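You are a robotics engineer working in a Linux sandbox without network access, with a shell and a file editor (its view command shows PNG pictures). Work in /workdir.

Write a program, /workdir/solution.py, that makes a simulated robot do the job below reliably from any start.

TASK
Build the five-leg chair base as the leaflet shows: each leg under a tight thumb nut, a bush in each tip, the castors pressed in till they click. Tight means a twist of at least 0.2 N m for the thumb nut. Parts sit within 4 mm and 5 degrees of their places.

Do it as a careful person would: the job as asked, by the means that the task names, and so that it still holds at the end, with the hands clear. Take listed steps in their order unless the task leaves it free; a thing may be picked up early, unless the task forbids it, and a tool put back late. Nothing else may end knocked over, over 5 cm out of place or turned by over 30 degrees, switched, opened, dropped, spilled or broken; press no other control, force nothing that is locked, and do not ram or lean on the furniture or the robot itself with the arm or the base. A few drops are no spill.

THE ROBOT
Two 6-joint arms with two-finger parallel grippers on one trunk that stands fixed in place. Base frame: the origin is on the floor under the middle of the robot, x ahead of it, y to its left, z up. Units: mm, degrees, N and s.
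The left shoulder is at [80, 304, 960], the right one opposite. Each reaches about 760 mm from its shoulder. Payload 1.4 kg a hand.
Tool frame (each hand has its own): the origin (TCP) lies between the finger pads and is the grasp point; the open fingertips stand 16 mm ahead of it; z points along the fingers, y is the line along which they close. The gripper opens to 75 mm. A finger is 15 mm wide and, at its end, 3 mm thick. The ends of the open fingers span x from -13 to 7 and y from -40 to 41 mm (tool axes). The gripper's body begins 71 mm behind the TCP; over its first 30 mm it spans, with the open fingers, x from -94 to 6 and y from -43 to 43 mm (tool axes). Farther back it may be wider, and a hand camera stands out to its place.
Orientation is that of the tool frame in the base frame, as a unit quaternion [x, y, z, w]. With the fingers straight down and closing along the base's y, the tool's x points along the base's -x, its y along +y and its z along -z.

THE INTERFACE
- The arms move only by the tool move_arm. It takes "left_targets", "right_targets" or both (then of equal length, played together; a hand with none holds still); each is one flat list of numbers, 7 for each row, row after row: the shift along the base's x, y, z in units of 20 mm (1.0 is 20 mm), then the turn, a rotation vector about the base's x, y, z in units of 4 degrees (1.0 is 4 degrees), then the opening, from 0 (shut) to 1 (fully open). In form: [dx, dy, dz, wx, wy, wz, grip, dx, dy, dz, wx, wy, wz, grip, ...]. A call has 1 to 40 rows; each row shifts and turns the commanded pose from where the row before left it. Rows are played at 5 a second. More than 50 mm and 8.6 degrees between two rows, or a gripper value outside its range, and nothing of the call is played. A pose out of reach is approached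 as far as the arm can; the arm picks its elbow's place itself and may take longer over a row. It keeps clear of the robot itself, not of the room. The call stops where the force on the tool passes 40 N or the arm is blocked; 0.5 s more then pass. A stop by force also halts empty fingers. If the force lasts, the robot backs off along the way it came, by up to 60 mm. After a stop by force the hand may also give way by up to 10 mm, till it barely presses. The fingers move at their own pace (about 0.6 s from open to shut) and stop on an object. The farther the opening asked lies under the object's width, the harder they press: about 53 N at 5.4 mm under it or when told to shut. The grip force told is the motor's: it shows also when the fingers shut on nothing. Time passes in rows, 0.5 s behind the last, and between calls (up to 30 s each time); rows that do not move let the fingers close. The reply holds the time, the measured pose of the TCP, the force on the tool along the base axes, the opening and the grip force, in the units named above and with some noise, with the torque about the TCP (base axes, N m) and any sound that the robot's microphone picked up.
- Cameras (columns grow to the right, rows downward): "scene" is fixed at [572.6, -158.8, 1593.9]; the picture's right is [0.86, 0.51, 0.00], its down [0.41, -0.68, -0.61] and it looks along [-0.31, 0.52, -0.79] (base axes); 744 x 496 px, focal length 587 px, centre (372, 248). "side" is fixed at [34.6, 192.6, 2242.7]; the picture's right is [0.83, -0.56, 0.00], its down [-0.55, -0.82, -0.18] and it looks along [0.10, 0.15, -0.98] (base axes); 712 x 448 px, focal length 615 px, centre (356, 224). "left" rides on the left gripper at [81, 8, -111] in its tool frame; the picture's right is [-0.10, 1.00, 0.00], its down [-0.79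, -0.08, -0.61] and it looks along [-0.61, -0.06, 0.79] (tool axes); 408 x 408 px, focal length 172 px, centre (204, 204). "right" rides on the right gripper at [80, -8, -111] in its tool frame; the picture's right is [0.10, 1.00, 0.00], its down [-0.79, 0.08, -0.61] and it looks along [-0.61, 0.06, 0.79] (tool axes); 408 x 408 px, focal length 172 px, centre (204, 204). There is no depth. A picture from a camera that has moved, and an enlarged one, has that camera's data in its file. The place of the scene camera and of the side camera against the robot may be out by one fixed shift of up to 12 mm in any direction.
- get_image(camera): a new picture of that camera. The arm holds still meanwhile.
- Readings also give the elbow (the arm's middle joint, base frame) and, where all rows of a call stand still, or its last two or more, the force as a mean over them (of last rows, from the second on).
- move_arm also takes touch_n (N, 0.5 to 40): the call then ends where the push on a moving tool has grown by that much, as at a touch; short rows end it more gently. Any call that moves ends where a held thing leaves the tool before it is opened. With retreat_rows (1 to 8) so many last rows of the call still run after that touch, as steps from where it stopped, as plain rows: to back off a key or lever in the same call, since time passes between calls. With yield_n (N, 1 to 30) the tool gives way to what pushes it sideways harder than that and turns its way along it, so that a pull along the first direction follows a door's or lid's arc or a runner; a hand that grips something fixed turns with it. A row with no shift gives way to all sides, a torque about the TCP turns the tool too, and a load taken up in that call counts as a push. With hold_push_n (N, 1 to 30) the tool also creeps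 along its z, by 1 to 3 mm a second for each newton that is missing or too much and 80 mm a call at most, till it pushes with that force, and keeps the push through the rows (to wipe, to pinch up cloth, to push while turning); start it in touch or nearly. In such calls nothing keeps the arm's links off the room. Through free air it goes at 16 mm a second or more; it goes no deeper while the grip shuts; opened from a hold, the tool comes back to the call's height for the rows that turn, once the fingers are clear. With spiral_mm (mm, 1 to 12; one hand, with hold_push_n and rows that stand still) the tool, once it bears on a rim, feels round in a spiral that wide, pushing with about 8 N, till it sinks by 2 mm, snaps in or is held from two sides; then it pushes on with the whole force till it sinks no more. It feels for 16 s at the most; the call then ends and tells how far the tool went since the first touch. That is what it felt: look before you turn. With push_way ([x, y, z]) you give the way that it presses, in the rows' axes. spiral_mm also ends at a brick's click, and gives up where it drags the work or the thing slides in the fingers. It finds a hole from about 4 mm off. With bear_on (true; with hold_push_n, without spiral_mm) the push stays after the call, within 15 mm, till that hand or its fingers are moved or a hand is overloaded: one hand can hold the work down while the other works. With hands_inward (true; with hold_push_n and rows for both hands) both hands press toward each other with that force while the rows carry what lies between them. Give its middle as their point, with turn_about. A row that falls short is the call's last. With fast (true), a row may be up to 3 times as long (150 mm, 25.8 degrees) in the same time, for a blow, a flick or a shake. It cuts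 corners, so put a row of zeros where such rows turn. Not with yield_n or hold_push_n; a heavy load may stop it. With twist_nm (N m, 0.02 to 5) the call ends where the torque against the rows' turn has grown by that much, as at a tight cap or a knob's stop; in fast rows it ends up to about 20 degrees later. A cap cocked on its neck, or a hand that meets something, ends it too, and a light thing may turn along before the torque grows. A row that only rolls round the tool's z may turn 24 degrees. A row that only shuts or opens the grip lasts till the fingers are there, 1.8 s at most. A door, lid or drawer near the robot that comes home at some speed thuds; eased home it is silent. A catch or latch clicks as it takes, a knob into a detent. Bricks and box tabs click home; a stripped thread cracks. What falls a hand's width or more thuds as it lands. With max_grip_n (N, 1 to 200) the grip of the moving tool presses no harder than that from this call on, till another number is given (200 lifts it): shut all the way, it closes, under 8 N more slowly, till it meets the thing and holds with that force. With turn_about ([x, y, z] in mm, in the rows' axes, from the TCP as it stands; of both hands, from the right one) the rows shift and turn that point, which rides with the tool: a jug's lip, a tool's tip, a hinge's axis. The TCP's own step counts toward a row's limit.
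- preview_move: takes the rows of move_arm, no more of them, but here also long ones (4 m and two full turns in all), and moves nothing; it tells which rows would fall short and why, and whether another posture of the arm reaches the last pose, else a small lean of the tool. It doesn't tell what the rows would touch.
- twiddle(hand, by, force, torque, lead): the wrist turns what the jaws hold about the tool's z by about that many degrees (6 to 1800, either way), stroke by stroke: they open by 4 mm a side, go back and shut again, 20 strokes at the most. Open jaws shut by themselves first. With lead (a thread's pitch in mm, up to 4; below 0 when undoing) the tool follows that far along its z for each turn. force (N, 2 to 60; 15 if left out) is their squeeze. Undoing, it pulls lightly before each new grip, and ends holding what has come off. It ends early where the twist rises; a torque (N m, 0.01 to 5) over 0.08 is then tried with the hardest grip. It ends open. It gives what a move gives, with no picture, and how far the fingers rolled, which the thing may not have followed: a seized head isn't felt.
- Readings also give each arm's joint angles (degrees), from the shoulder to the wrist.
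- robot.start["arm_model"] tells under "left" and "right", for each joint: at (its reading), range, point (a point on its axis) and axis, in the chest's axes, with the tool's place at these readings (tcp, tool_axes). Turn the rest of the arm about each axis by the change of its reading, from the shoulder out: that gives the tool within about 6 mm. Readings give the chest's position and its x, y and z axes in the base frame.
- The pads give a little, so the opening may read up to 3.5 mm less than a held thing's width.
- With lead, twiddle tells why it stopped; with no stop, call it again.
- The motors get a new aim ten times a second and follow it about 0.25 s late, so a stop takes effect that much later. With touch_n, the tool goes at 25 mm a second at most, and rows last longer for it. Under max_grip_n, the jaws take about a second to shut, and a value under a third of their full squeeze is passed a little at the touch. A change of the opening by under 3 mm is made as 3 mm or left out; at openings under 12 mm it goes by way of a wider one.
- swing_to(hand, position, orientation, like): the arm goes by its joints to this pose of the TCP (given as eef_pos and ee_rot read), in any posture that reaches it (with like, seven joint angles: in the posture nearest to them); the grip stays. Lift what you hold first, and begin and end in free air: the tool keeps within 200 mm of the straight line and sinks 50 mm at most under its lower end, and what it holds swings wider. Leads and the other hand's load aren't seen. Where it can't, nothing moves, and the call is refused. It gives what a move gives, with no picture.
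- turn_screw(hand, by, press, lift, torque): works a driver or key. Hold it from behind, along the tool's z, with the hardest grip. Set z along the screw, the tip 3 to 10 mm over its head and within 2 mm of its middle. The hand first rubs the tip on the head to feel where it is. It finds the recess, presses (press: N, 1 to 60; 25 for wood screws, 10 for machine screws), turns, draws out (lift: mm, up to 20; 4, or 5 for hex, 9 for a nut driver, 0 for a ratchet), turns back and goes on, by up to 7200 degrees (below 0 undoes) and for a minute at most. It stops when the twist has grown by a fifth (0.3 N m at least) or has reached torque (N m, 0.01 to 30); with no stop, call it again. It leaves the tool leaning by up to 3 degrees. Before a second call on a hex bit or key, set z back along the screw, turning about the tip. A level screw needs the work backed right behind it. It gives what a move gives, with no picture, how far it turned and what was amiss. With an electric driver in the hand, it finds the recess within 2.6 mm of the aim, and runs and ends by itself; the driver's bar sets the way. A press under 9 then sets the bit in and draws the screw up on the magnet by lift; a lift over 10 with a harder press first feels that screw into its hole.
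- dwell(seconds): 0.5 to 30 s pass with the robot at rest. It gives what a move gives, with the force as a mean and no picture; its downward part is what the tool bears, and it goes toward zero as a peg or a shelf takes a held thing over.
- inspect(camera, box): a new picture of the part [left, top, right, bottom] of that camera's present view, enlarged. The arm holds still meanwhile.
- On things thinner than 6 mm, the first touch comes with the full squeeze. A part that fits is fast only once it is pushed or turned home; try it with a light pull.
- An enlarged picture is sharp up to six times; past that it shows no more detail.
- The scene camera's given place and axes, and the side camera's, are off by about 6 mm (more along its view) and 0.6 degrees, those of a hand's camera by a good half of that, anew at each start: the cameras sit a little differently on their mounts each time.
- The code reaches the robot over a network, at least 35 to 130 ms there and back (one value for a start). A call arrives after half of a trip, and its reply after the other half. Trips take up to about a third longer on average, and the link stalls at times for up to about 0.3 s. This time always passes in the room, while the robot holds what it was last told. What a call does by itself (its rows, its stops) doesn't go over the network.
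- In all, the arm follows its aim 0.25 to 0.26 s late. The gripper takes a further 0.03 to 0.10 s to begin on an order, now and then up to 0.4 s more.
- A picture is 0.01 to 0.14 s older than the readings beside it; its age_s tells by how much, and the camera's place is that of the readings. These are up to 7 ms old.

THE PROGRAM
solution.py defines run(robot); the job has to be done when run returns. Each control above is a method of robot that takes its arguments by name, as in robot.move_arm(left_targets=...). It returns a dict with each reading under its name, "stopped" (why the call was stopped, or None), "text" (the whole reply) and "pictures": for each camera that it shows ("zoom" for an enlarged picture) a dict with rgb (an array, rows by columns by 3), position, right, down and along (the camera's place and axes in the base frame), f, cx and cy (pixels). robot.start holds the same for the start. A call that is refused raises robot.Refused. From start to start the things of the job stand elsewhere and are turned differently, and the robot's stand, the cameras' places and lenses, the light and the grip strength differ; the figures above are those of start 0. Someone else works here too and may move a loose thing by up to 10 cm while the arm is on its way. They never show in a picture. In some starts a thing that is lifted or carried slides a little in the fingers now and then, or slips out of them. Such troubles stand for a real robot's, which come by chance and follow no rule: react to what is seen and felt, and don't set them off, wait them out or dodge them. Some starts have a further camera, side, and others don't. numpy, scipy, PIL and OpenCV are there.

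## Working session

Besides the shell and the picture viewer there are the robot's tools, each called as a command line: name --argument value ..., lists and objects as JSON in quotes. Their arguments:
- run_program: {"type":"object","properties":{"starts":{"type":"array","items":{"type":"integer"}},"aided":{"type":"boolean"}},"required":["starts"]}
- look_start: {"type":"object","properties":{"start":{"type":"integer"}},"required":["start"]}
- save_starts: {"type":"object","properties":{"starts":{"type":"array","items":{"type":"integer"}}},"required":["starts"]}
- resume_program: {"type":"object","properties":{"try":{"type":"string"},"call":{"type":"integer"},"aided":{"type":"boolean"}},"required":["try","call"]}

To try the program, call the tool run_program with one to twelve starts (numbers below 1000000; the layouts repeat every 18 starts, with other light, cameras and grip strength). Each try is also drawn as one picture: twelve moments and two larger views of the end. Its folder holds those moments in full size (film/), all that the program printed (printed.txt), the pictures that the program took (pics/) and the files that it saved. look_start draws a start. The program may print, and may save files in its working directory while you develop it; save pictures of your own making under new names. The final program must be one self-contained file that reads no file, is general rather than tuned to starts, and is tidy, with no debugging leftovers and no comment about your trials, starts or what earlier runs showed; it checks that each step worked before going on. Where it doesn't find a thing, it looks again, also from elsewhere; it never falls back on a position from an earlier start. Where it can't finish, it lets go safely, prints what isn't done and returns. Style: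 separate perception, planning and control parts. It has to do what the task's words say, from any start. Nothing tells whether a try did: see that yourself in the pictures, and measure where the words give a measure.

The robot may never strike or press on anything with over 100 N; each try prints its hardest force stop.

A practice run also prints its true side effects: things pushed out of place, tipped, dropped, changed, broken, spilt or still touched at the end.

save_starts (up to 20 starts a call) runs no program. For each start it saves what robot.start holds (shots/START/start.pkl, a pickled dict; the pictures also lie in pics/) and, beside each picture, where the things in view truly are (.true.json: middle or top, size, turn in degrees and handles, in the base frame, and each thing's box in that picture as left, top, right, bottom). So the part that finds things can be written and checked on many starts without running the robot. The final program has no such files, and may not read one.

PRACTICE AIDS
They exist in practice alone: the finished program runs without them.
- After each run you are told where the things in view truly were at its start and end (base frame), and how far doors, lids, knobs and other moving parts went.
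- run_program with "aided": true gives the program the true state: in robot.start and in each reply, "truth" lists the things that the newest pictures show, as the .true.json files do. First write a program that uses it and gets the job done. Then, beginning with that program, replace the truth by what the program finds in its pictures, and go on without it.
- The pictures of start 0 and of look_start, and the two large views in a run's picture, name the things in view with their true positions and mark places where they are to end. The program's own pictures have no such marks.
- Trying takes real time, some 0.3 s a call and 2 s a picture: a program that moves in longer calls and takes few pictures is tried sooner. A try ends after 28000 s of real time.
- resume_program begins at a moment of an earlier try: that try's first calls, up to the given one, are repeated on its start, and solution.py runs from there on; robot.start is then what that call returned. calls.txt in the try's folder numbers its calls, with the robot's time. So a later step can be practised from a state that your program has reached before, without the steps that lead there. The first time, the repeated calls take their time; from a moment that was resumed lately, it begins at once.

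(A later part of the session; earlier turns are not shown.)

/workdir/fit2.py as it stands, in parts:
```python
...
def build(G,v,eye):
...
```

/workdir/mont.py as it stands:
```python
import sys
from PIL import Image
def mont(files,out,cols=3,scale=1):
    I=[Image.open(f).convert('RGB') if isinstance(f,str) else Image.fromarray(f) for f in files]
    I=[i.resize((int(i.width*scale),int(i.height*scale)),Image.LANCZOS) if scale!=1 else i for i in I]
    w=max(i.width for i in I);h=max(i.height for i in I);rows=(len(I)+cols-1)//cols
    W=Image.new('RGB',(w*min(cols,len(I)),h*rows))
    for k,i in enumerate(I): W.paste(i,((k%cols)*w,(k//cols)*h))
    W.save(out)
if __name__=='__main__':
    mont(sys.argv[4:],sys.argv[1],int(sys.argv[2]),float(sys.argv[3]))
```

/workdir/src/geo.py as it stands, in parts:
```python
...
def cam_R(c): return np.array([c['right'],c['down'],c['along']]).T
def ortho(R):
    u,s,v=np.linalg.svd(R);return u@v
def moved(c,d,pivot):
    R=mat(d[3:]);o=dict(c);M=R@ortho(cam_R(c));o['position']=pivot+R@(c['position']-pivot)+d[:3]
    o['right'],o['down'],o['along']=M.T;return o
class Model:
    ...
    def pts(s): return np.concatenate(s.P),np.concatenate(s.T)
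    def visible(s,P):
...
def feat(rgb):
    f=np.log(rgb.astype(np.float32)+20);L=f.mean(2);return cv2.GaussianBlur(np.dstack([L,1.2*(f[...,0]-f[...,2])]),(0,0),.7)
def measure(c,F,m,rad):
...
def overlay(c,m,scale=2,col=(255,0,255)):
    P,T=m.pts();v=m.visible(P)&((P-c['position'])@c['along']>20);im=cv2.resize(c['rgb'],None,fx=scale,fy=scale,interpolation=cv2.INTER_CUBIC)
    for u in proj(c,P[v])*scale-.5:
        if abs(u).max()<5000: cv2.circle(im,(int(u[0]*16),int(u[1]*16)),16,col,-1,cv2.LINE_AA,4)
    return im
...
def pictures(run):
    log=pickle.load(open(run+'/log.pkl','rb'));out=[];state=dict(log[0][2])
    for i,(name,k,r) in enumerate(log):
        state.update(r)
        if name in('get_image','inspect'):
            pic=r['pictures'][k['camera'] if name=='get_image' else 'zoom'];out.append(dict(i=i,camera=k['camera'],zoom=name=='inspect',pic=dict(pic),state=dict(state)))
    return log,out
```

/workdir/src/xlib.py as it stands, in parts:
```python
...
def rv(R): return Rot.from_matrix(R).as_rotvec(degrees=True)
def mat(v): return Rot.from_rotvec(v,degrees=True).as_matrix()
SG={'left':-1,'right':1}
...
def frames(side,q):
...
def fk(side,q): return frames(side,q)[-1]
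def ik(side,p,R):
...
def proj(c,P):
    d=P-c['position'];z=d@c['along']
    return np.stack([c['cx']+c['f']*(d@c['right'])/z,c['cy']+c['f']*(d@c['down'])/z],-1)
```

run_program --starts '[16,3]' --aided true

```text
start 16: the program ran to its end; ended at 224 s after 177 calls; force stops 0; side effects: none; picture: runs/007_start16/film.png
truly, at the start (base frame, mm): base hub middle [540.0, 150.0, 779.0], turned -90.0 degrees; base leg middle [395.0, 494.0, 760.0], turned -90.0 degrees; castor bush middle [375.0, -160.0, 760.0], turned -90.0 degrees; base leg middle [468.0, 473.0, 760.0], turned 95.0 degrees; castor bush middle [429.0, -142.0, 760.0], turned 43.0 degrees; base leg middle [523.0, 494.0, 760.0], turned -90.0 degrees; castor bush middle [530.0, -186.0, 760.0], turned 94.0 degrees; base leg middle [587.0, 494.0, 760.0], turned -90.0 degrees; castor bush middle [694.0, -83.0, 760.0], turned 91.0 degrees; base leg middle [651.0, 494.0, 760.0], turned -90.0 degrees; castor bush middle [653.0, -129.0, 760.0], turned 178.0 degrees; thumb nut middle [375.0, -100.0, 757.0], turned -90.0 degrees; braked castor middle [499.0, -370.0, 762.0], turned -131.0 degrees; thumb nut middle [437.0, -80.0, 757.0], turned 22.0 degrees; braked castor middle [466.0, -230.0, 788.0], turned 0.0 degrees; thumb nut middle [517.0, -95.0, 757.0], turned -58.0 degrees
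truly, at the end (base frame, mm): base hub middle [540.0, 150.0, 779.0], turned -90.0 degrees; base leg middle [395.0, 494.0, 760.0], turned -90.0 degrees; castor bush middle [375.0, -160.0, 760.0], turned -90.0 degrees; base leg middle [468.0, 473.0, 760.0], turned 95.0 degrees; castor bush middle [429.0, -142.0, 760.0], turned 43.0 degrees; base leg middle [523.0, 494.0, 760.0], turned -90.0 degrees; castor bush middle [530.0, -186.0, 760.0], turned 94.0 degrees; base leg middle [587.0, 494.0, 760.0], turned -90.0 degrees; castor bush middle [694.0, -83.0, 760.0], turned 91.0 degrees; base leg middle [651.0, 494.0, 760.0], turned -90.0 degrees; castor bush middle [653.0, -129.0, 760.0], turned 178.0 degrees; thumb nut middle [375.0, -100.0, 757.0], turned -90.0 degrees; braked castor middle [499.0, -370.0, 762.0], turned -131.0 degrees; thumb nut middle [437.0, -80.0, 757.0], turned 22.0 degrees; braked castor middle [466.0, -234.0, 788.0], turned -12.0 degrees; thumb nut middle [517.0, -95.0, 757.0], turned -58.0 degrees
.8 115.9  39.   86.3  19.2] None rt0.5
 t167.9 p [526.7 -25.8 908.4] err [-0.   -3.54  2.29] [-0.91 -0.47 -0.23] F [-11.4, -5.8, -1.6] M [-0.07, -0.06, -0.01] w 74.9 0.1 q [22.8 42.7 68.8 37.4 74.  38.8] None rt0.6
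 t171.0 p [ 385.8 -195.7  926.3] err [ 5.5   3.99 -1.47] [ 0.85 -0.   -0.26] F [6.1, 2.4, 1.5] M [0.15, -0.01, -0.04] w 74.9 0.1 q [ 18.    7.4 108.9  43.5  88.8  -6.8] None rt0.7
 t173.7 p [ 469.  -211.2  892.9] err [ 2.22 -0.35 11.69] [ 0.09 -1.01 -0.66] F [0.4, 0.7, 4.0] M [-0.02, 0.13, -0.11] w 74.9 0.1 q [ 14.9  12.9 116.1  15.1  88.7 -31.4] None rt0.6
 t176.9 p [359.6  31.5 881.9] err [ 1.55 -5.55  2.64] [ 0.17 -1.01  0.32] F [-7.3, -7.3, -1.8] M [0.01, -0.12, 0.04] w 74.9 0.0 q [45.9 32.6 84.9 42.9 83.7 -4. ] None rt0.5
 t181.4 p [ 389.1 -180.6  867.6] err [ 2.78  3.18 -5.16] [0.56 0.14 1.02] F [8.3, 2.3, -0.8] M [0.06, -0.06, 0.06] w 74.9 0.1 q [13.5 26.  98.6 55.4 89.4 57.9] None rt0.7
 t187.5 p [447.9 -99.4 930.7] err [-0.97 -1.18  3.26] [ 0.9  -0.27 -0.93] F [-8.6, -6.2, -2.3] M [0.04, -0.03, -0.08] w 74.9 0.1 q [ 32.9  38.4  64.4  76.6  89.4 -84.4] None rt0.5
 t193.6 p [521.7  34.3 884.9] err [-1.11  0.84 13.54] [ 0.5  -0.49  0.77] F [1.1, -0.5, 2.9] M [-0.06, 0.14, 0.13] w 74.9 0.1 q [32.9 41.9 76.9 25.7 94.2 71.5] None rt0.6
 t196.4 p [340.6 -58.3 880.7] err [-1.86 -0.17 -4.92] [ 0.21  1.27 -0.39] F [4.2, 2.9, 0.6] M [0.08, 0.13, -0.01] w 74.9 0.1 q [ 44.5   7.8 122.8  21.  109.1  46.8] None rt0.6
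 t200.5 p [ 480.7 -179.2  896. ] err [-3.75 -1.41  2.86] [-0.59 -0.7   0.52] F [-11.0, -2.4, -1.9] M [-0.03, -0.09, 0.09] w 74.9 0.0 q [10.5 38.1 72.7 68.6 90.7 89.9] None rt0.6
 t204.4 p [418.7 -96.1 927.5] err [-0.82 -1.17  4.43] [-0.04 -0.69 -1.18] F [-11.3, -6.2, -3.2] M [0.0, -0.11, -0.09] w 74.9 0.0 q [26.3 41.2 60.4 77.9 90.4 34.4] None rt0.8
 t209.5 p [ 515.9 -197.9  866.3] err [-2.39  5.4  -9.28] [0.3  1.56 0.22] F [6.8, 4.9, -1.2] M [0.07, 0.16, -0.03] w 74.9 0.2 q [ 22.2  25.4 111.1  12.2 102.2 -85.9] None rt1.1
 t212.3 p [ 357.4 -115.9  892.1] err [ 5.68 -0.32  1.75] [-1.17 -0.02 -0.33] F [5.5, 3.5, -0.3] M [-0.09, -0.04, 0.04] w 74.9 0.0 q [ 43.5  -0.9 135.8  12.1 101.  -67. ] None rt0.5
 t217.8 p [339.5  24.8 910.6] err [-0.19 -5.44  3.26] [-0.1  -0.92  0.21] F [-8.0, -8.8, -2.7] M [-0.04, -0.14, 0.05] w 74.9 0.0 q [44.  39.1 67.6 72.7 90.8 70.7] None rt0.7
 t220.5 p [340.6 -47.9 902. ] err [-1.5   1.53 -4.98] [-1.13  0.55  0.94] F [6.6, 5.3, 0.4] M [-0.07, 0.02, 0.06] w 74.9 0.1 q [35.5 26.  90.3 64.8 90.7 86.5] None rt0.5

start 3: the program ran to its end; ended at 211 s after 177 calls; force stops 0; side effects: none; picture: runs/007_start3/film.png
truly, at the start (base frame, mm): base hub middle [490.0, 200.0, 779.0], turned -90.0 degrees; base leg middle [345.0, 544.0, 760.0], turned -90.0 degrees; castor bush middle [325.0, -110.0, 760.0], turned -90.0 degrees; base leg middle [409.0, 544.0, 760.0], turned -90.0 degrees; castor bush middle [401.0, -110.0, 760.0], turned -90.0 degrees; base leg middle [473.0, 544.0, 760.0], turned -90.0 degrees; castor bush middle [465.0, -94.0, 760.0], turned 167.0 degrees; base leg middle [537.0, 544.0, 760.0], turned -90.0 degrees; castor bush middle [672.0, -89.0, 760.0], turned 146.0 degrees; base leg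 middle [601.0, 544.0, 760.0], turned -90.0 degrees; castor bush middle [756.0, -71.0, 751.0], turned -50.0 degrees; thumb nut middle [345.0, -52.0, 757.0], turned 162.0 degrees; braked castor middle [364.0, -258.0, 765.0], turned 160.0 degrees; thumb nut middle [403.0, -30.0, 757.0], turned 166.0 degrees; braked castor middle [416.0, -180.0, 788.0], turned 0.0 degrees; thumb nut middle [477.0, -50.0, 757.0], turned -90.0 degrees
truly, at the end (base frame, mm): base hub middle [490.0, 200.0, 779.0], turned -90.0 degrees; base leg middle [345.0, 544.0, 760.0], turned -90.0 degrees; castor bush middle [325.0, -110.0, 760.0], turned -90.0 degrees; base leg middle [409.0, 544.0, 760.0], turned -90.0 degrees; castor bush middle [401.0, -110.0, 760.0], turned -90.0 degrees; base leg middle [473.0, 544.0, 760.0], turned -90.0 degrees; castor bush middle [465.0, -94.0, 760.0], turned 167.0 degrees; base leg middle [537.0, 544.0, 760.0], turned -90.0 degrees; castor bush middle [672.0, -89.0, 760.0], turned 146.0 degrees; base leg middle [601.0, 544.0, 760.0], turned -90.0 degrees; castor bush middle [756.0, -71.0, 751.0], turned -50.0 degrees; thumb nut middle [345.0, -52.0, 757.0], turned 162.0 degrees; braked castor middle [364.0, -258.0, 765.0], turned 160.0 degrees; thumb nut middle [403.0, -30.0, 757.0], turned 166.0 degrees; braked castor middle [416.0, -180.0, 788.0], turned 0.0 degrees; thumb nut middle [477.0, -50.0, 757.0], turned -90.0 degrees
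6.1 115.9  39.6  86.1  19.4] None rt0.5
 t157.4 p [525.6 -28.  909.2] err [-1.1  -5.74  3.09] [-0.82 -0.06 -0.47] F [-11.1, -5.3, -0.8] M [-0.12, 0.01, 0.01] w 74.9 0.1 q [22.5 42.4 69.1 37.7 73.8 39. ] None rt0.5
 t160.3 p [ 384.7 -193.8  926.6] err [ 4.4   5.89 -1.17] [ 0.74 -0.03 -0.27] F [6.1, 2.5, 1.0] M [0.09, -0.04, -0.04] w 74.9 0.0 q [ 18.5   7.2 109.   43.5  89.   -6.3] None rt0.6
 t162.8 p [ 468.3 -209.1  889.9] err [1.52 1.75 8.69] [-0.08 -0.67 -0.61] F [0.5, 1.4, 3.8] M [-0.03, 0.1, -0.12] w 74.9 0.1 q [ 15.2  13.3 116.1  14.9  88.9 -31.3] None rt0.5
 t165.8 p [356.4  35.3 881.9] err [-1.65 -1.75  2.64] [ 0.42 -1.05  0.49] F [-7.2, -7.2, -0.5] M [0.03, -0.09, 0.03] w 74.9 0.1 q [46.6 32.5 85.2 42.4 83.8 -3.6] None rt0.5
 t170.1 p [ 388.3 -180.2  867.2] err [ 1.98  3.58 -5.56] [0.28 0.38 0.4 ] F [5.9, 1.0, -1.4] M [0.05, -0.02, 0.06] w 74.9 0.1 q [13.7 26.  98.6 55.7 89.6 58.7] None rt0.7
 t175.9 p [ 447.4 -100.3  932. ] err [-1.47 -2.08  4.56] [ 0.61 -0.1  -1.09] F [-9.3, -6.8, -4.0] M [0.08, -0.01, -0.08] w 74.9 0.0 q [ 32.9  38.4  64.1  77.1  89.5 -84.4] None rt0.5
 t181.8 p [523.9  35.5 887.1] err [ 1.09  2.04 15.74] [ 0.7  -0.79  0.59] F [-0.7, -0.8, 3.9] M [-0.06, 0.09, 0.11] w 74.9 0.1 q [33.  42.  76.5 25.7 94.3 71.7] None rt0.6
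 t184.4 p [340.4 -59.3 879.8] err [-2.06 -1.17 -5.82] [ 0.17  1.18 -0.65] F [4.9, 4.8, 0.8] M [0.05, 0.14, -0.04] w 74.9 0.0 q [ 44.4   7.8 123.   20.8 109.1  46.8] None rt0.5
 t188.3 p [ 482.6 -178.8  898.1] err [-1.85 -1.01  4.96] [-0.34 -0.76  0.52] F [-10.6, -1.6, -2.8] M [-0.04, -0.06, 0.07] w 74.9 0.1 q [10.5 38.4 71.7 69.1 90.5 90. ] None rt0.5
 t192.0 p [419.6 -96.6 926.7] err [ 0.08 -1.67  3.63] [ 0.07 -0.81 -1.18] F [-10.7, -5.0, -3.4] M [0.02, -0.06, -0.06] w 74.9 0.0 q [26.2 41.  60.8 77.3 90.3 34.2] None rt0.6
 t196.9 p [ 516.8 -199.2  866.6] err [-1.49  4.1  -8.98] [ 0.38  1.57 -0.02] F [7.6, 3.1, -1.5] M [0.08, 0.13, -0.01] w 74.9 0.0 q [ 22.1  25.4 111.   12.2 102.3 -85.8] None rt0.7
 t199.5 p [ 353.9 -117.1  888.4] err [ 2.18 -1.52 -1.95] [-1.27  0.27 -0.15] F [4.9, 3.9, 0.6] M [-0.18, 0.03, 0.01] w 74.9 0.1 q [ 43.8  -1.1 136.7  11.7 100.9 -66.7] None rt0.6
 t204.8 p [341.4  26.9 911.1] err [ 1.71 -3.34  3.76] [ 0.01 -0.94 -0.01] F [-6.6, -8.1, -2.4] M [0.02, -0.08, 0.06] w 74.9 0.1 q [44.  39.9 66.2 73.2 90.6 70.9] None rt0.7
 t207.3 p [343.  -49.2 902.1] err [ 0.9   0.23 -4.88] [-0.93  0.71  0.64] F [7.2, 5.9, 0.3] M [-0.11, 0.02, 0.07] w 74.9 0.1 q [35.1 26.2 90.  64.8 90.4 86.4] None rt0.5
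```

```bash
cd /workdir; ls runs; python3 mont.py v/a.png 3 .75 $(ls runs/007_start16/pics/*zoom.png | head -12); python3 mont.py v/b.png 3 1.2 $(ls runs/007_start16/pics/*left.png | head -7 | tail -6)
```

```text
002_start3
003_start4
005_start4
006_start11
006_start16
006_start3
007_start16
007_start3
```

View /workdir/v/a.png

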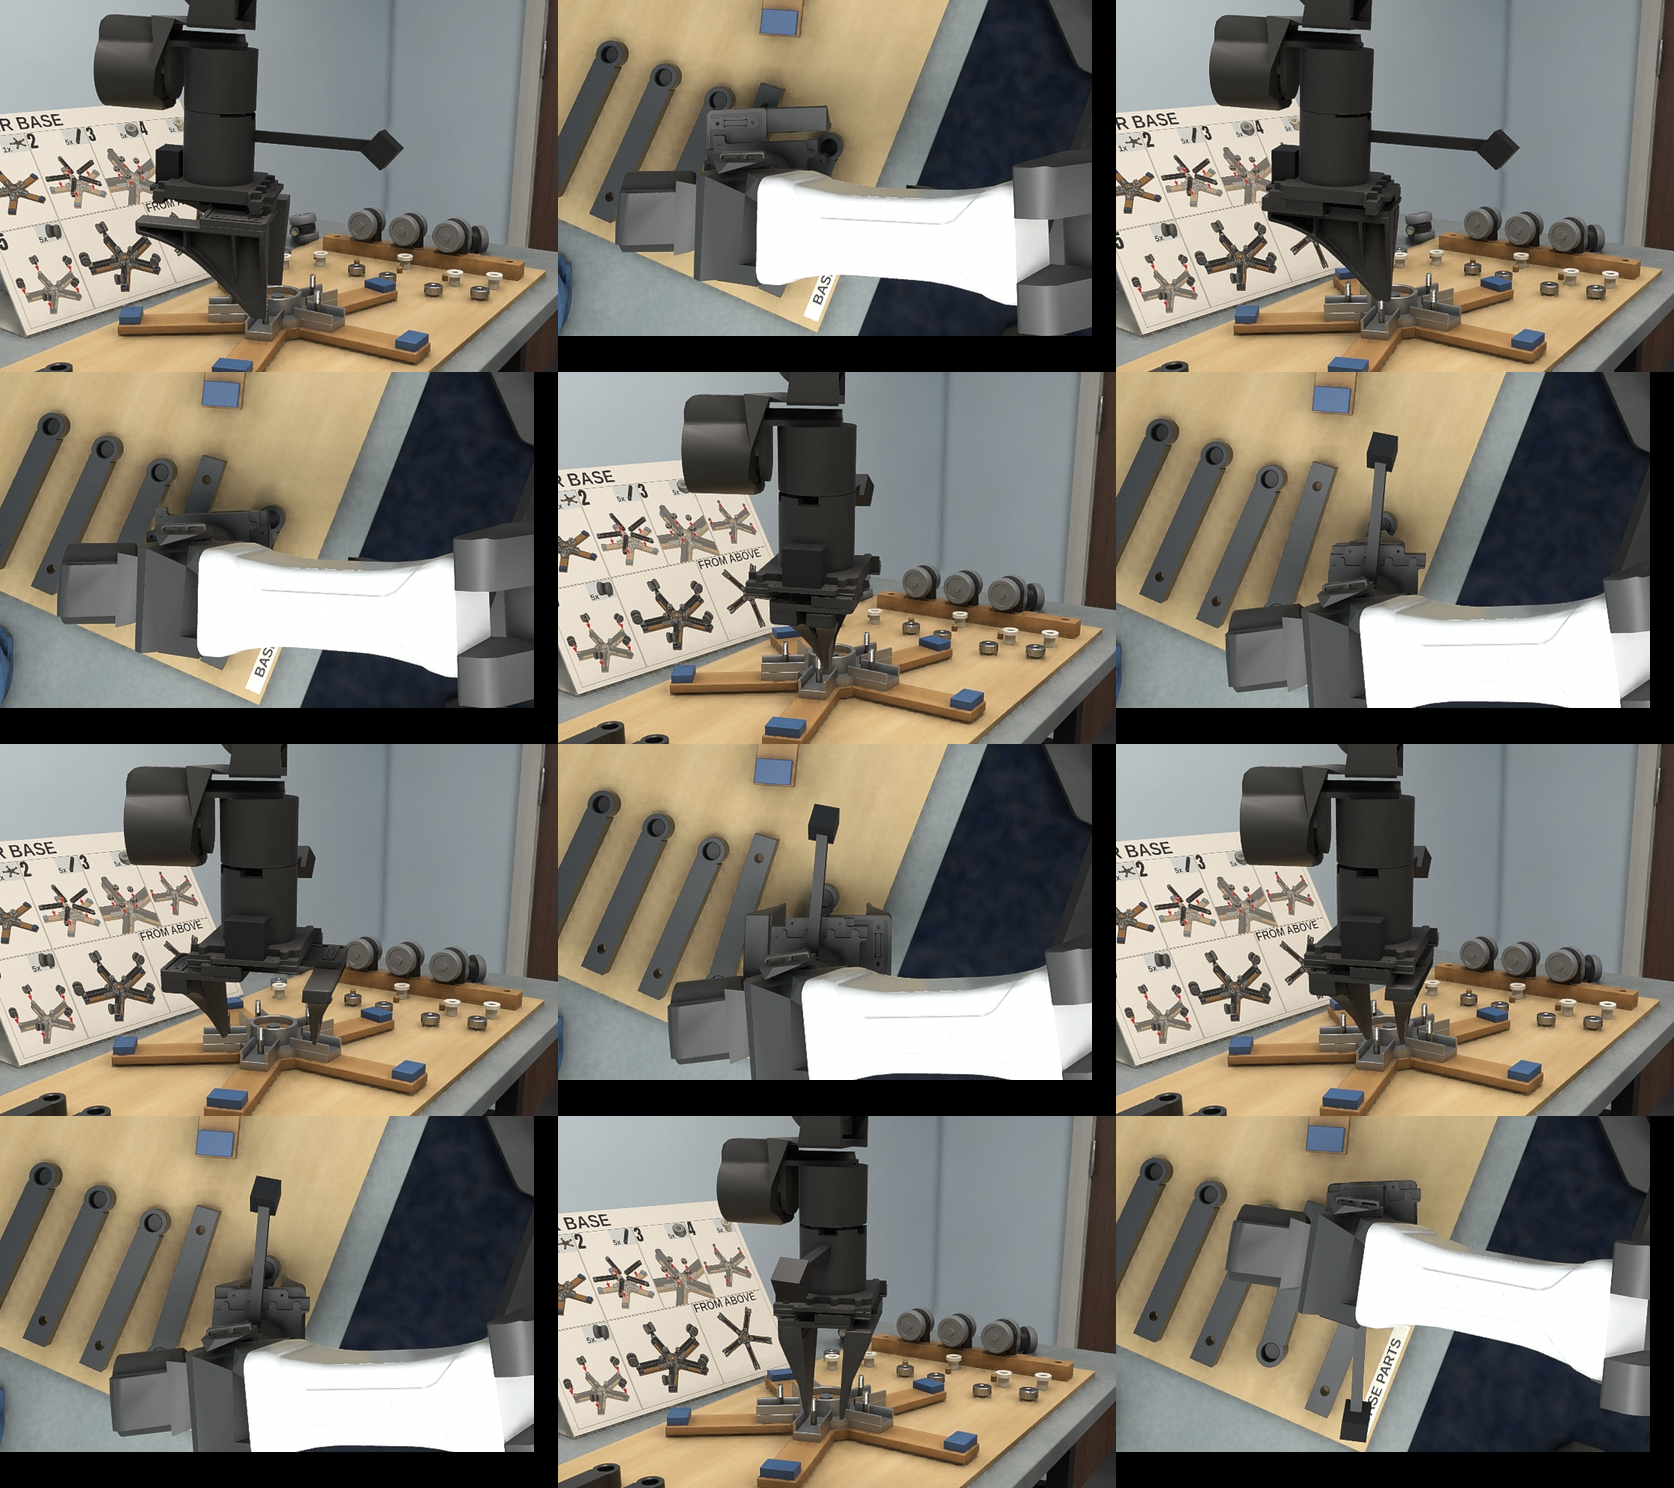

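View /workdir/v/b.png

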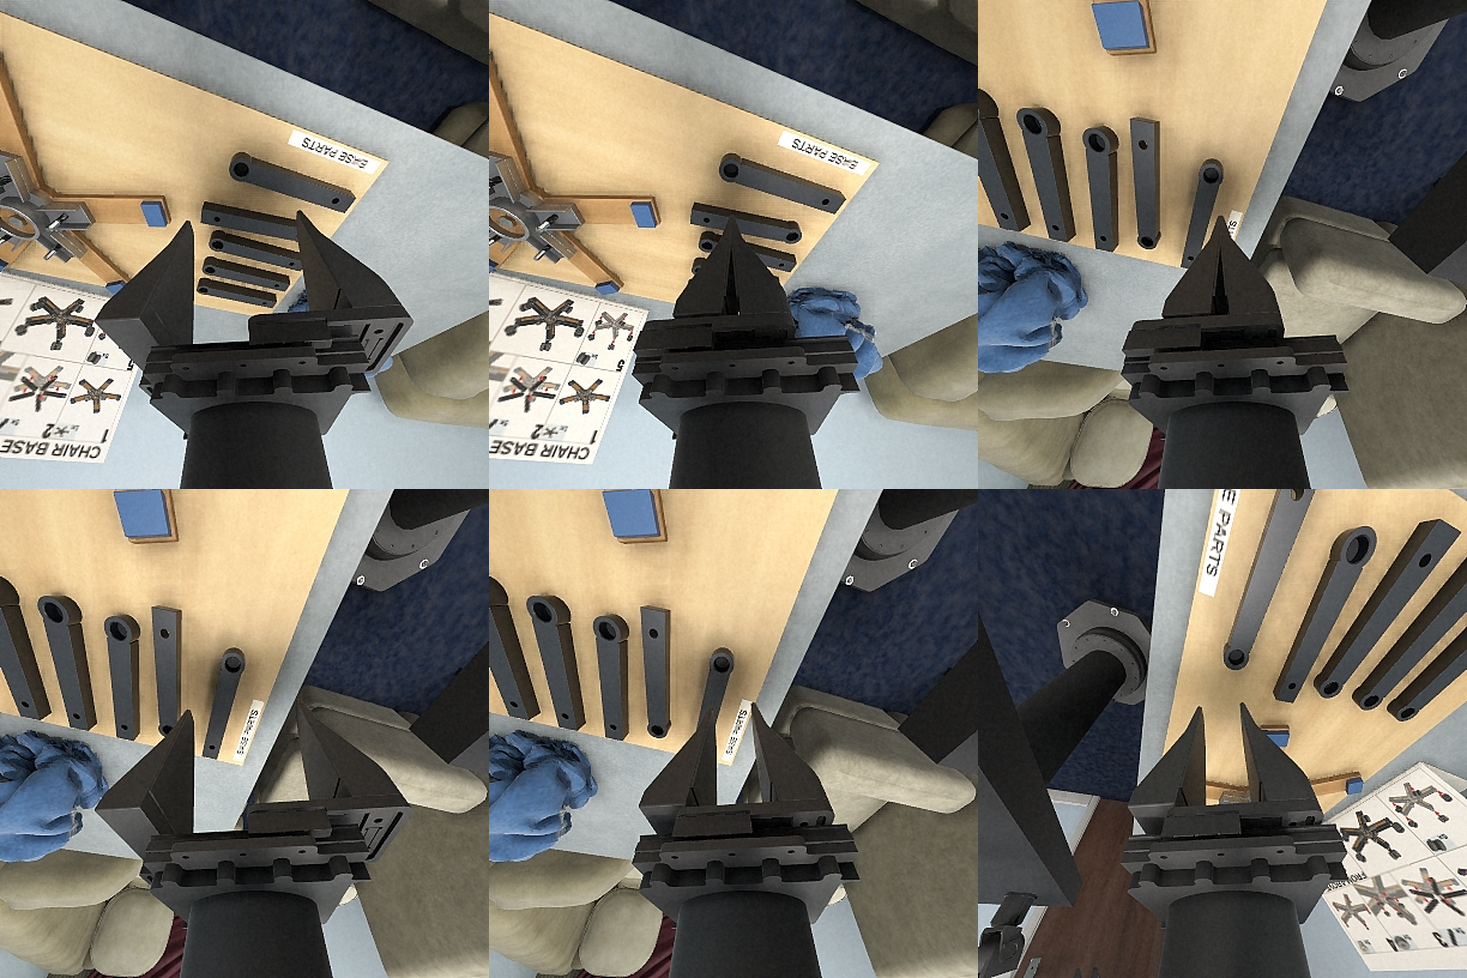

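```bash
cd /workdir; cat > fit3.py <<'E'
import sys;sys.path.insert(0,'src')
from geo import *
from mont import mont
import fit2,itertools
G,D=pickle.load(open('fit2.pkl','rb'));G['Cdr']=17.
def handmask(side):
    m=np.zeros((408,408),np.uint8);P=np.array([[160,180],[163,282],[200,285],[204,258],[256,258],[244,172],[255,170],[328,238],[348,260],[346,295],[310,330],[275,350],[280,408],[150,408],[150,362],[112,325],[108,295],[76,262],[100,230]])
    if side=='right': P[:,0]=408-P[:,0]
    cv2.fillPoly(m,[P],1);return cv2.dilate(m,np.ones((13,13),np.uint8))>0
def pnp(v):
    c0=v['pic'];F=feat(c0['rgb']);m=fit2.build(G,v,c0['position']);P,T=m.pts();vis=m.visible(P);m.visible=lambda P:vis
    g=np.sqrt(sum((cv2.Sobel(F,cv2.CV_32F,a,1-a)**2).sum(2) for a in(0,1)));E=cv2.GaussianBlur(np.minimum(g,.6),(0,0),2);E-=cv2.GaussianBlur(E,(0,0),8);E[c0['mask']]=0
    tcp=np.array(v['state'][v['camera']+'_eef_pos']);piv=tcp+[0,0,200];Q=P[vis&((P-c0['position'])@c0['along']>30)];C=[]
    for d in itertools.product(np.arange(-6,6.1,1),np.arange(-6,6.1,1),np.arange(-4,4.1,2)):
        d=np.r_[0,0,0,d];u=proj(moved(c0,d,c0['position']),Q).astype(int);k=((u>=0)&(u<408)).all(1);C.append((E[u[k,1],u[k,0]].sum(),d))
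    C.sort(key=lambda a:-a[0]);best=None
    for _,d in C[:1]+C[3:4]+C[10:11]:
        c=moved(c0,d,c0['position'])
        for rad in(10,8,6,5,4,3,3,2,2):
            idx,u,n,w=measure(c,F,m,rad)
            for it in range(3):
                f=lambda c:((proj(c,P[idx])-u)*n).sum(1)
                r=f(c);J=np.array([(f(moved(c,np.eye(6)[k]*1e-3,c['position']))-r)/1e-3 for k in range(6)]).T;ww=w/(1+(r/max(.5,rad/5))**2)
                A=J.T@(J*ww[:,None])+np.eye(6)*.02;c=moved(c,-np.linalg.solve(A,J.T@(ww*r)),c['position'])
        s=(abs(r)<.5).sum()
        if best is None or s>best[0]: best=(s,c,len(r),np.sqrt(np.diag(np.linalg.inv(A))),m)
    return best
if __name__=='__main__':
  for run in sys.argv[1:]:
    log,pics=pictures('runs/'+run);T=log[0][2]['truth'];h=np.array(T[0]['centre'])-[0,0,30];out=[];ims=[]
    for p in pics:
        a=p['camera']
        if a not in SG or p['zoom'] or p['state'][a+'_grip_width']<70: continue
        p['pic']['mask']=handmask(a);v=dict(p,hub=h,truth=T);s,c,n,sd,m=pnp(v)
        dR=cam_R(c)@ortho(cam_R(p['pic'])).T;tcp=np.array(p['state'][a+'_eef_pos']);tt=c['position']+dR@(tcp-p['pic']['position'])
        q=np.delete(p['state'][a+'_joint angles'],2);Rt=dR@Rot.from_quat(p['state'][a+'_ee_rot']).as_matrix();qt=ik(a,tt,Rt)
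        print(p['i'],a[0],'%.2f'%(s/n),n,'dp',(tt-tcp).round(1),'dR',rv(dR).round(1),'q',q.round(0),'dq',None if qt is None else (qt-q).round(1))
        out.append(dict(a=a,q=q,p=tt,R=Rt,ok=s/n,n=n,sd=sd,i=p['i'],state=p['state']));ims.append(overlay(c,m,1))
    pickle.dump(out,open(f'runs/{run}/pnp.pkl','wb'));mont(ims[::4][:12],f'v/a.png',4)
E
time python3 fit3.py 007_start3 > v/o3.txt & python3 fit3.py 007_start16 > v/o16.txt; wait; cat v/o3.txt
```

```text
4 l 0.67 974 dp [-7.  -2.   3.4] dR [ 1.   0.9 -0.3] q [-21.  25.  90.  64.  91.   4.] dq [ 0.5 -1.2  1.1  0.6  1.3  0.1]
19 l 0.87 465 dp [ 0.6 -8.9  1.1] dR [ 0.6  1.6 -0.6] q [-28.  18. 102.  60.  90.  87.] dq [ 2.   0.2 -0.8  1.7  1.3  1.5]
34 l 0.87 457 dp [ 1.2 -9.7  1.4] dR [ 0.5  1.5 -0.6] q [-30.  36.  80.  64.  91.  83.] dq [ 1.7  0.3 -0.9  1.8  1.1  1.1]
37 l 0.70 924 dp [2.3 8.7 3.7] dR [ 1.1  0.2 -0.2] q [ 14.  45.  59.  75.  90. -88.] dq [-0.7  0.5 -1.7  1.5  1.  -1. ]
40 l 0.75 770 dp [-2.   9.4  3.1] dR [ 1.6  0.1 -0.4] q [ 18.  40.  66.  74.  90. -36.] dq [-0.5 -0.8  0.8  0.5  1.6 -0.9]
43 l 0.68 1162 dp [-5.5  2.8  1.4] dR [ 2.1  0.2 -0.4] q [19. 37. 79. 66. 90. 45.] dq [ 0.6 -0.6  0.7  0.8  1.8  0.4]
46 l 0.82 483 dp [-3.3 -5.4  2.2] dR [ 0.4  1.3 -0.3] q [-31.  42.  57.  80.  91.  42.] dq [ 0.8 -0.5  0.3  1.   0.9  0.4]
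49 l 0.71 1407 dp [-6.4  2.8  1.8] dR [0.2 0.7 0. ] q [-22.   8. 118.  36.  96. -68.] dq [-0.7 -0.7  0.3  0.9  0.3 -0.6]
52 l 0.68 814 dp [-1.8  7.8  2.7] dR [ 0.8  0.6 -0.1] q [  3.  21.  95.  44.  92. -86.] dq [-0.9 -0.2 -0.5  1.2  0.3 -1.1]
55 l 0.66 1149 dp [-8.5 -1.9 -1.1] dR [ 1.2  0.9 -0.1] q [-15.  -4. 122.  44.  82.  12.] dq [ 0.8 -1.4  1.3  0.7  1.6  0.3]
58 l 0.83 578 dp [-2.8 -7.9  2.5] dR [ 1.   1.1 -0.6] q [-18.  44.  64.  71.  90.  55.] dq [ 1.3 -0.5  0.2  1.1  1.3  0.7]
61 l 0.89 437 dp [-0.7 -9.1  1.5] dR [ 0.4  1.5 -0.7] q [-33.  14. 103.  64.  90.  67.] dq [ 2.  -0.2 -0.2  1.5  1.1  1.4]
64 l 0.76 699 dp [-3.7 -5.1  1.6] dR [ 1.   1.1 -0.3] q [-17.   6. 114.  60.  90.  59.] dq [ 1.6 -0.4  0.   1.2  1.2  1.2]
67 l 0.76 778 dp [-2.7 -7.1 -3. ] dR [0.8 1.5 0.2] q [-19. -15. 142.  20.  83.  82.] dq [ 2.4 -0.3 -0.   1.3  2.4  1.6]
70 l 0.69 886 dp [2.2 8.4 3.7] dR [ 1.   0.3 -0.3] q [ 12.  50.  50.  80.  89. -89.] dq [-0.8  0.8 -2.1  1.8  0.8 -1. ]
73 l 0.87 384 dp [-2.1 -9.   1.9] dR [ 0.6  1.4 -0.7] q [-28.  24. 102.  56.  90.  58.] dq [ 1.8 -0.4  0.1  1.3  1.1  1.1]
76 l 0.70 1321 dp [-0.9 11.5 -0.2] dR [1.7 0.2 0.1] q [ 17.  13. 106.  46.  78. -62.] dq [-1.  -0.2  0.2  0.8  1.3 -1.3]
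79 l 0.73 964 dp [-6.5  0.6  2.9] dR [ 1.7  0.2 -0.6] q [  8.  23. 100.  56.  90.  23.] dq [ 0.9 -1.2  1.   0.6  1.7  0.2]
82 l 0.79 686 dp [-2.6 -6.8  2.4] dR [ 1.2  1.1 -0.6] q [-11.  42.  66.  72.  90.  68.] dq [ 1.3  0.1 -0.9  1.7  1.4  0.6]
85 l 0.79 804 dp [-2.5 -6.  -0.4] dR [ 1.3  1.4 -0.2] q [-11.   7. 126.  31.  80.  88.] dq [ 1.9 -0.1 -0.6  1.7  2.   1.1]
88 l 0.72 1239 dp [-4.8  3.6  1.4] dR [ 2.2 -0.3 -0.4] q [29. 33. 83. 64. 89. 48.] dq [ 0.7 -0.7  0.6  0.9  2.   0.3]
91 l 0.67 1426 dp [-7.6  4.7 -0.1] dR [ 1.5  0.3 -0.2] q [ 12.  13. 107.  42.  93.  -6.] dq [ 0.2 -1.2  1.4  0.4  1.3 -0.4]
94 l 0.68 1031 dp [-8.6  2.1 -0.1] dR [1.1 0.9 0.3] q [-12.  39.  72.  52.  80. -11.] dq [-0.  -1.3  2.2 -0.   1.3 -0.1]
97 l 0.75 661 dp [-1.5  8.8  3.1] dR [ 1.6 -0.4 -0.5] q [ 26.  25.  96.  59.  90. -33.] dq [-0.3 -1.   1.   0.3  1.6 -0.8]
100 l 0.87 492 dp [-5.7 -7.8 -0.7] dR [ 1.   1.2 -0.2] q [-12.  44.  57.  61. 100.  49.] dq [ 1.2 -0.9  1.7  0.3  1.4  0.6]
103 l 0.68 941 dp [-8.1  4.2 -0.8] dR [1.6 0.8 0.3] q [ 0. 31. 90. 42. 82. -4.] dq [ 0.1 -1.   1.5  0.2  1.6 -0.1]
107 r 0.56 1747 dp [-2.1 -0.  -1. ] dR [-1.1 -0.3 -1.4] q [ 30.   0. 125.  21.  86.  36.] dq [ 1.1 -0.3  0.2  0.3  2.3  1.5]
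110 r 0.57 1583 dp [-1.8 -0.6 -2.6] dR [-1.6 -0.6 -1.4] q [ 38.  24. 101.  25.  70.  36.] dq [ 0.8 -0.4  0.6 -0.   2.4  1.2]
113 r 0.54 1543 dp [-4.  -0.1 -2.1] dR [-1.6 -0.3 -1.1] q [ 34.  18. 113.  21.  70.  18.] dq [ 1.  -0.4  0.6  0.2  2.4  1.3]
116 r 0.66 1081 dp [-0.9  3.1 -0.3] dR [-1.3 -0.8 -0.5] q [24. 30. 78. 72. 89. 54.] dq [ 1.1 -0.1 -0.   0.   1.6  1.5]
119 r 0.54 1587 dp [-2.5 -0.8 -1.9] dR [-1.2 -0.3 -1.6] q [ 33.  17. 110.  19.  89.  22.] dq [ 0.9 -0.2  0.5  0.1  2.3  1.4]
122 r 0.59 1656 dp [-1.4  0.6 -0.2] dR [-1.3 -0.7 -1.3] q [ 34.   6. 112.  43.  90.  38.] dq [ 1.1 -0.2 -0.   0.4  2.2  1.6]
125 r 0.61 1285 dp [-1.1 -0.4 -2.5] dR [-1.9 -0.8 -1.3] q [38. 37. 82. 47. 76. 33.] dq [ 0.8 -0.1  0.2  0.1  2.4  1.5]
128 r 0.67 754 dp [-1.8 -5.3 -1.8] dR [-1.3 -1.  -1.2] q [ 50.  30.  88.  45.  95. -54.] dq [ 0.4 -0.3  1.1 -0.3  2.   1.1]
131 r 0.59 671 dp [-2.9  3.6 -0.8] dR [-1.  -0.2 -1. ] q [ 9. 31. 84. 45. 90. 23.] dq [ 1.  -0.6  1.1 -0.5  1.6  1.6]
134 r 0.57 1621 dp [-1.9 -0.6 -0.4] dR [-1.2 -0.3 -1.4] q [ 21.   6. 116.  40.  86.  19.] dq [ 0.8 -0.4  0.4  0.1  1.8  1.6]
137 r 0.58 1042 dp [-1.9  0.8 -1.5] dR [-1.5  0.1 -1.5] q [22. 42. 69. 38. 74. 39.] dq [ 0.7 -0.3  0.4  0.3  2.3  1.3]
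140 r 0.56 1669 dp [-4.2  1.6 -0.1] dR [-0.9 -0.3 -1. ] q [ 18.   7. 109.  44.  89.  -6.] dq [ 1.  -0.7  0.9 -0.2  1.6  1.5]
143 r 0.55 1235 dp [-5.1  0.7  0. ] dR [-0.9 -0.2 -1.3] q [ 15.  13. 116.  15.  89. -31.] dq [ 1.  -0.7  1.  -0.1  2.1  1.4]
146 r 0.58 1057 dp [-3.5 -2.  -2.2] dR [-1.5 -1.  -1.1] q [47. 32. 85. 42. 84. -4.] dq [ 0.9 -0.4  0.9 -0.2  2.3  1.3]
149 r 0.68 750 dp [ 0.   3.3 -0.8] dR [-1.3 -0.6 -0.6] q [14. 26. 99. 56. 90. 59.] dq [ 1.1 -0.1  0.2 -0.3  1.5  1.7]
152 r 0.66 1084 dp [-1.  -4.3  1.2] dR [-1.4 -1.  -1. ] q [ 33.  38.  64.  77.  90. -84.] dq [ 0.2 -0.7  1.1 -0.5  1.8  1.3]
155 r 0.64 690 dp [-0.7  1.4 -0.9] dR [-1.  -0.2 -1.3] q [33. 42. 76. 26. 94. 72.] dq [ 0.7  0.2 -0.6  0.8  1.9  1. ]
158 r 0.61 1357 dp [-1.2  0.2 -0.8] dR [-0.8 -0.7 -1.3] q [ 44.   8. 123.  21. 109.  47.] dq [1.  0.2 0.1 0.2 2.1 1.6]
161 r 0.62 793 dp [ 1.5  2.4 -0.2] dR [-1.6 -0.5 -0.7] q [10. 38. 72. 69. 90. 90.] dq [ 0.9  0.2 -0.5  0.3  1.7  1.4]
164 r 0.61 1361 dp [-0.7  1.  -0.7] dR [-1.5 -0.9 -1. ] q [26. 41. 61. 77. 90. 34.] dq [ 0.7 -0.2  0.4 -0.1  1.8  1.9]
167 r 0.59 591 dp [-4.1 -1.7  0.3] dR [-0.9 -0.3 -1. ] q [ 22.  25. 111.  12. 102. -86.] dq [ 0.5 -0.4  0.8 -0.1  1.5  0.8]
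170 r 0.63 1105 dp [-1.7 -5.4 -0.3] dR [-1.1 -0.9 -1.3] q [ 44.  -1. 137.  12. 101. -67.] dq [ 0.4 -0.4  0.7 -0.1  2.1  0.7]
173 r 0.62 1211 dp [ 1.4  1.1 -2.7] dR [-1.6 -1.5 -0.9] q [44. 40. 66. 73. 91. 71.] dq [ 0.8  0.4 -0.3  0.1  2.3  1.6]
176 r 0.67 823 dp [ 0.3  1.8 -2.3] dR [-1.6 -1.1 -0.5] q [35. 26. 90. 65. 90. 86.] dq [ 1.   0.3 -0.3  0.1  1.9  1.6]
real	0m17.303s
user	0m16.803s
sys	0m0.255s
```

```bash
cd /workdir; cat > fit4.py <<'E'
import sys;sys.path.insert(0,'src')
from geo import *
def axes(side,F):
    sg=SG[side];return [sg*F[0][1][:,2],F[1][1][:,1],F[2][1][:,1],F[3][1][:,1],sg*F[4][1][:,0],sg*F[5][1][:,2]]
def grav(side,q):
    F=frames(side,q);A=axes(side,F)
    ms=[(1,1.2,F[1][0]+F[1][1]@[0,0,132]),(2,1.,F[2][0]+F[2][1]@[-50,0,122]),(3,.45,F[3][0]+F[3][1]@[-50,0,60]),(4,.4,F[4][0]),(5,.7,F[5][0]+F[5][1]@[5,0,75])]
    return np.array([sum(np.cross(c-F[j][0],[0,0,-9.81*m])@A[j]/1000 for k,m,c in ms if k>=j) for j in range(6)])
for run in sys.argv[1:]:
    O=pickle.load(open(f'runs/{run}/pnp.pkl','rb'));log=pickle.load(open(f'runs/{run}/log.pkl','rb'))
    for a in SG:
        L=[o for o in O if o['a']==a and o['sd'][:3].max()<1]
        for o in L:
            st=o['state'];o['q']=ik(a,np.array(st[a+'_eef_pos']),Rot.from_quat(st[a+'_ee_rot']).as_matrix());o['g']=grav(a,o['q'])
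            k=[l[1] for l in log[:o['i']] if 'qcmd' in l[1]][-1];o['dir']=np.sign(k['qcmd']-k['q0']);o['lag']=k['qcmd']-o['q']
        def res(x,use):
            r=[]
            for o in L:
                p,R=fk(a,o['q']+x[:6]+use[0]*x[12:18]*o['g']+use[1]*x[18:24]*o['dir']+use[3]*x[30:36]*np.tanh(o['g']/.03));p=p+R@x[6:9];R=R@mat(x[9:12])
                p=p+use[2]*(x[24:27]+np.cross(np.radians(x[27:30]),p-[400,0,800]));R=mat(use[2]*x[27:30])@R
                r.append(np.r_[p-o['p'],4*rv(R@o['R'].T)])
            return np.r_[np.concatenate(r),x*.1]
        for use in[(0,0,0,0),(1,0,0,0),(1,1,0,0),(1,0,0,1),(1,1,1,1)]:
            s=least_squares(res,np.zeros(36),args=(use,),loss='soft_l1');r=s.fun[:-36].reshape(-1,6)
            print(run,a,len(L),use,'rms',r.std(0)/[1,1,1,4,4,4])
            if use in[(1,1,0,0),(1,1,1,1)]: print(s.x.reshape(-1,6))
        print('lag*dir',np.median([o['lag']*o['dir'] for o in L],0),np.std([o['lag']*o['dir'] for o in L],0),'mean lag',np.mean([o['lag'] for o in L],0))
E
python3 fit4.py 007_start3 007_start16
```

```text
007_start3 left 26 (0, 0, 0, 0) rms [0.81 1.75 1.26 0.28 0.16 0.17]
007_start3 left 26 (1, 0, 0, 0) rms [0.79 1.77 0.54 0.24 0.2  0.16]
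007_start3 left 26 (1, 1, 0, 0) rms [0.46 1.47 0.46 0.24 0.17 0.13]
[[ 0.33  1.01 -1.16  0.48  1.08 -0.4 ]
 [ 6.94  0.89 -4.12 -0.29 -0.06 -0.3 ]
 [ 0.   -0.04  0.13  0.15  3.98 -3.43]
 [-0.18 -0.04  0.04  0.04  0.11 -0.03]
 [ 0.    0.    0.    0.    0.    0.  ]
 [ 0.    0.    0.    0.    0.    0.  ]]
007_start3 left 26 (1, 0, 0, 1) rms [0.79 1.76 0.53 0.24 0.19 0.16]
007_start3 left 26 (1, 1, 1, 1) rms [0.24 0.78 0.2  0.07 0.05 0.09]
[[-0.22  0.    0.24  0.49  1.14 -0.39]
 [ 6.31  0.75 -3.59 -0.28 -0.32 -0.2 ]
 [-0.    0.05 -0.05  0.46  0.06  0.16]
 [-0.09 -0.08 -0.04 -0.06 -0.12 -0.08]
 [ 4.81 -3.22  1.91  0.03 -1.01 -0.48]
 [-0.    0.    0.24  0.49  0.09 -0.02]]
lag*dir [0.12 1.22 0.93 0.55 0.5  0.55] [0.23 0.35 0.47 0.29 0.36 0.19] mean lag [-0.11 -0.03 -0.18  0.01 -0.09  0.01]
007_start3 right 24 (0, 0, 0, 0) rms [0.66 1.22 0.84 0.3  0.15 0.19]
007_start3 right 24 (1, 0, 0, 0) rms [0.65 1.21 0.83 0.25 0.09 0.19]
007_start3 right 24 (1, 1, 0, 0) rms [0.5  0.68 0.72 0.25 0.07 0.14]
[[ 0.56 -0.83 -0.18 -0.27  1.84  1.32]
 [ 1.92  2.   -0.03  0.03  0.05 -0.2 ]
 [-0.    0.07  0.09  0.4   1.75  1.21]
 [-0.16 -0.12 -0.06 -0.05 -0.05  0.  ]
 [ 0.    0.    0.    0.    0.    0.  ]
 [ 0.    0.    0.    0.    0.    0.  ]]
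007_start3 right 24 (1, 0, 0, 1) rms [0.64 1.17 0.84 0.24 0.1  0.2 ]
007_start3 right 24 (1, 1, 1, 1) rms [0.41 0.45 0.3  0.08 0.05 0.07]
[[ 0.19  0.09  0.1  -0.18  1.33  1.25]
 [ 1.55  1.87  0.31  0.01 -0.01 -0.17]
 [ 0.    0.06  0.05  0.46  2.45  0.03]
 [-0.14 -0.08 -0.05 -0.04 -0.08 -0.04]
 [ 1.93  1.92  6.92  0.04 -1.09  0.16]
 [-0.    0.09  0.1  -0.18 -0.14 -0.07]]
lag*dir [0.22 1.17 0.92 0.73 0.51 0.55] [0.14 0.34 0.46 0.41 0.3  0.27] mean lag [ 0.01  0.    0.05 -0.22 -0.15 -0.17]
007_start16 left 25 (0, 0, 0, 0) rms [1.69 2.43 2.33 0.34 0.27 0.19]
007_start16 left 25 (1, 0, 0, 0) rms [1.11 2.54 0.88 0.37 0.32 0.18]
007_start16 left 25 (1, 1, 0, 0) rms [1.03 2.42 0.83 0.38 0.31 0.16]
[[-0.92 -4.37  5.36 -2.82 -3.07 -1.93]
 [-3.62  0.52  1.37 -0.36  0.02  1.51]
 [ 0.    0.22 -0.44  0.9   1.67 -1.15]
 [ 0.08 -0.17 -0.22 -0.18 -0.09 -0.19]
 [ 0.    0.    0.    0.    0.    0.  ]
 [ 0.    0.    0.    0.    0.    0.  ]]
007_start16 left 25 (1, 0, 0, 1) rms [1.12 2.51 0.87 0.37 0.32 0.17]
007_start16 left 25 (1, 1, 1, 1) rms [0.72 0.96 0.43 0.33 0.25 0.11]
[[-0.21 -0.09  0.25 -0.93 -3.02 -2.09]
 [-2.96  1.05 -0.18 -0.27 -0.09  1.26]
 [-0.    0.06 -0.09  0.43 -0.17  0.13]
 [-0.1  -0.04 -0.03 -0.03 -0.1  -0.1 ]
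 [-4.23  3.58  2.35  0.04 -0.68  0.63]
 [ 0.   -0.09  0.25 -0.94  0.12 -0.06]]
lag*dir [0.24 1.1  0.78 0.59 0.46 0.54] [0.28 0.39 0.63 0.48 0.3  0.26] mean lag [ 0.02 -0.1  -0.17  0.1  -0.01  0.09]
007_start16 right 24 (0, 0, 0, 0) rms [0.73 1.56 0.49 0.21 0.21 0.19]
007_start16 right 24 (1, 0, 0, 0) rms [0.69 1.56 0.47 0.17 0.12 0.18]
007_start16 right 24 (1, 1, 0, 0) rms [0.76 0.88 0.39 0.16 0.09 0.09]
[[-0.29 -0.45 -0.79  0.27  0.41  0.77]
 [-3.7  -0.37 -0.91  0.27 -0.49  1.06]
 [-0.    0.05  0.15  0.54  1.41 -0.74]
 [-0.17 -0.1  -0.06 -0.02 -0.03 -0.03]
 [ 0.    0.    0.    0.    0.    0.  ]
 [ 0.    0.    0.    0.    0.    0.  ]]
007_start16 right 24 (1, 0, 0, 1) rms [0.69 1.56 0.47 0.17 0.12 0.18]
007_start16 right 24 (1, 1, 1, 1) rms [0.46 0.56 0.33 0.07 0.07 0.08]
[[-0.41 -0.19  0.05  0.13  0.36  1.07]
 [-3.75 -0.22 -0.56  0.29 -0.54  1.24]
 [ 0.    0.06  0.05  0.56  2.35 -0.16]
 [-0.14 -0.08 -0.03 -0.01 -0.07 -0.04]
 [ 1.37  1.03  3.27  0.08 -0.52  0.58]
 [-0.   -0.19  0.05  0.13 -0.13 -0.04]]
lag*dir [0.27 1.26 0.93 0.69 0.68 0.55] [0.2  0.32 0.63 0.32 0.33 0.25] mean lag [ 0.06  0.02 -0.11 -0.03 -0.17 -0.01]
```

```bash
cd /workdir; cat > fit5.py <<'E'
import sys;sys.path.insert(0,'src');sys.argv=sys.argv[:1]
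from geo import *
from fit4 import axes,grav
for run in ['007_start3','007_start16']:
    log=pickle.load(open(f'runs/{run}/log.pkl','rb'))
    for a in SG:
        L=[]
        for i,(n,k,r) in enumerate(log):
            if 'qcmd' in k and a+'_targets' in k and log[i+1][0]=='dwell':
                st=log[i+1][2];q=ik(a,np.array(st[a+'_eef_pos']),Rot.from_quat(st[a+'_ee_rot']).as_matrix());F=frames(a,q);A=axes(a,F)
                q1=ik(a,np.array(r[a+'_eef_pos']),Rot.from_quat(r[a+'_ee_rot']).as_matrix())
                f=np.array(st[a+'_contact_force']);M=np.array(st[a+'_moment'])
                tau=np.array([A[j]@(np.cross(F[6][0]-F[j][0],f)/1000+M) for j in range(6)]);L.append(np.r_[k['qcmd']-q,tau,grav(a,q),k['qcmd']-k['q0'],k['qcmd']-q1])
        L=np.array(L)
        print(run,a)
        for j in range(6):
            c=np.polyfit(L[:,j],L[:,6+j],1);big=abs(L[:,18+j])>4;lag=(L[:,j]*np.sign(L[:,18+j]))[big];lag1=(L[:,24+j]*np.sign(L[:,18+j]))[big]
            print(' j',j+1,'Nm/rad %.1f off %.2f res %.2f'%(-c[0]*57.3,c[1],np.std(L[:,6+j]-np.polyval(c,L[:,j]))),'lag %.2f sd %.2f'%(lag.mean(),lag.std()),'first %.2f sd %.2f'%(lag1.mean(),lag1.std()),'vs grav',np.polyfit(abs(L[big,12+j])+1e-6*np.arange(big.sum()),lag,1) if j else '')
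print(log[5][2]['text'])
E
python3 fit5.py
```

```text
007_start3 left
 j 1 Nm/rad 41.5 off -0.16 res 0.35 lag 0.12 sd 0.23 first 0.22 sd 0.18 vs grav 
 j 2 Nm/rad -38.4 off 0.20 res 0.75 lag 1.17 sd 0.26 first 1.26 sd 0.25 vs grav [0.06 0.67]
 j 3 Nm/rad 163.5 off -0.45 res 0.96 lag 0.86 sd 0.45 first 1.05 sd 0.48 vs grav [ 0.22 -0.31]
 j 4 Nm/rad -152.5 off 0.17 res 1.27 lag 0.63 sd 0.24 first 1.44 sd 0.83 vs grav [0.04 0.61]
 j 5 Nm/rad 7.3 off 0.00 res 0.11 lag 0.68 sd 0.19 first 1.05 sd 0.27 vs grav [5.12 0.39]
 j 6 Nm/rad 10.2 off 0.02 res 0.31 lag 0.50 sd 0.16 first 1.94 sd 0.65 vs grav [5.   0.48]Traceback (most recent call last):
  File "/workdir/fit5.py", line 9, in <module>
    if 'qcmd' in k and a+'_targets' in k and log[i+1][0]=='dwell':
                                             ~~~^^^^^
IndexError: list index out of range
```

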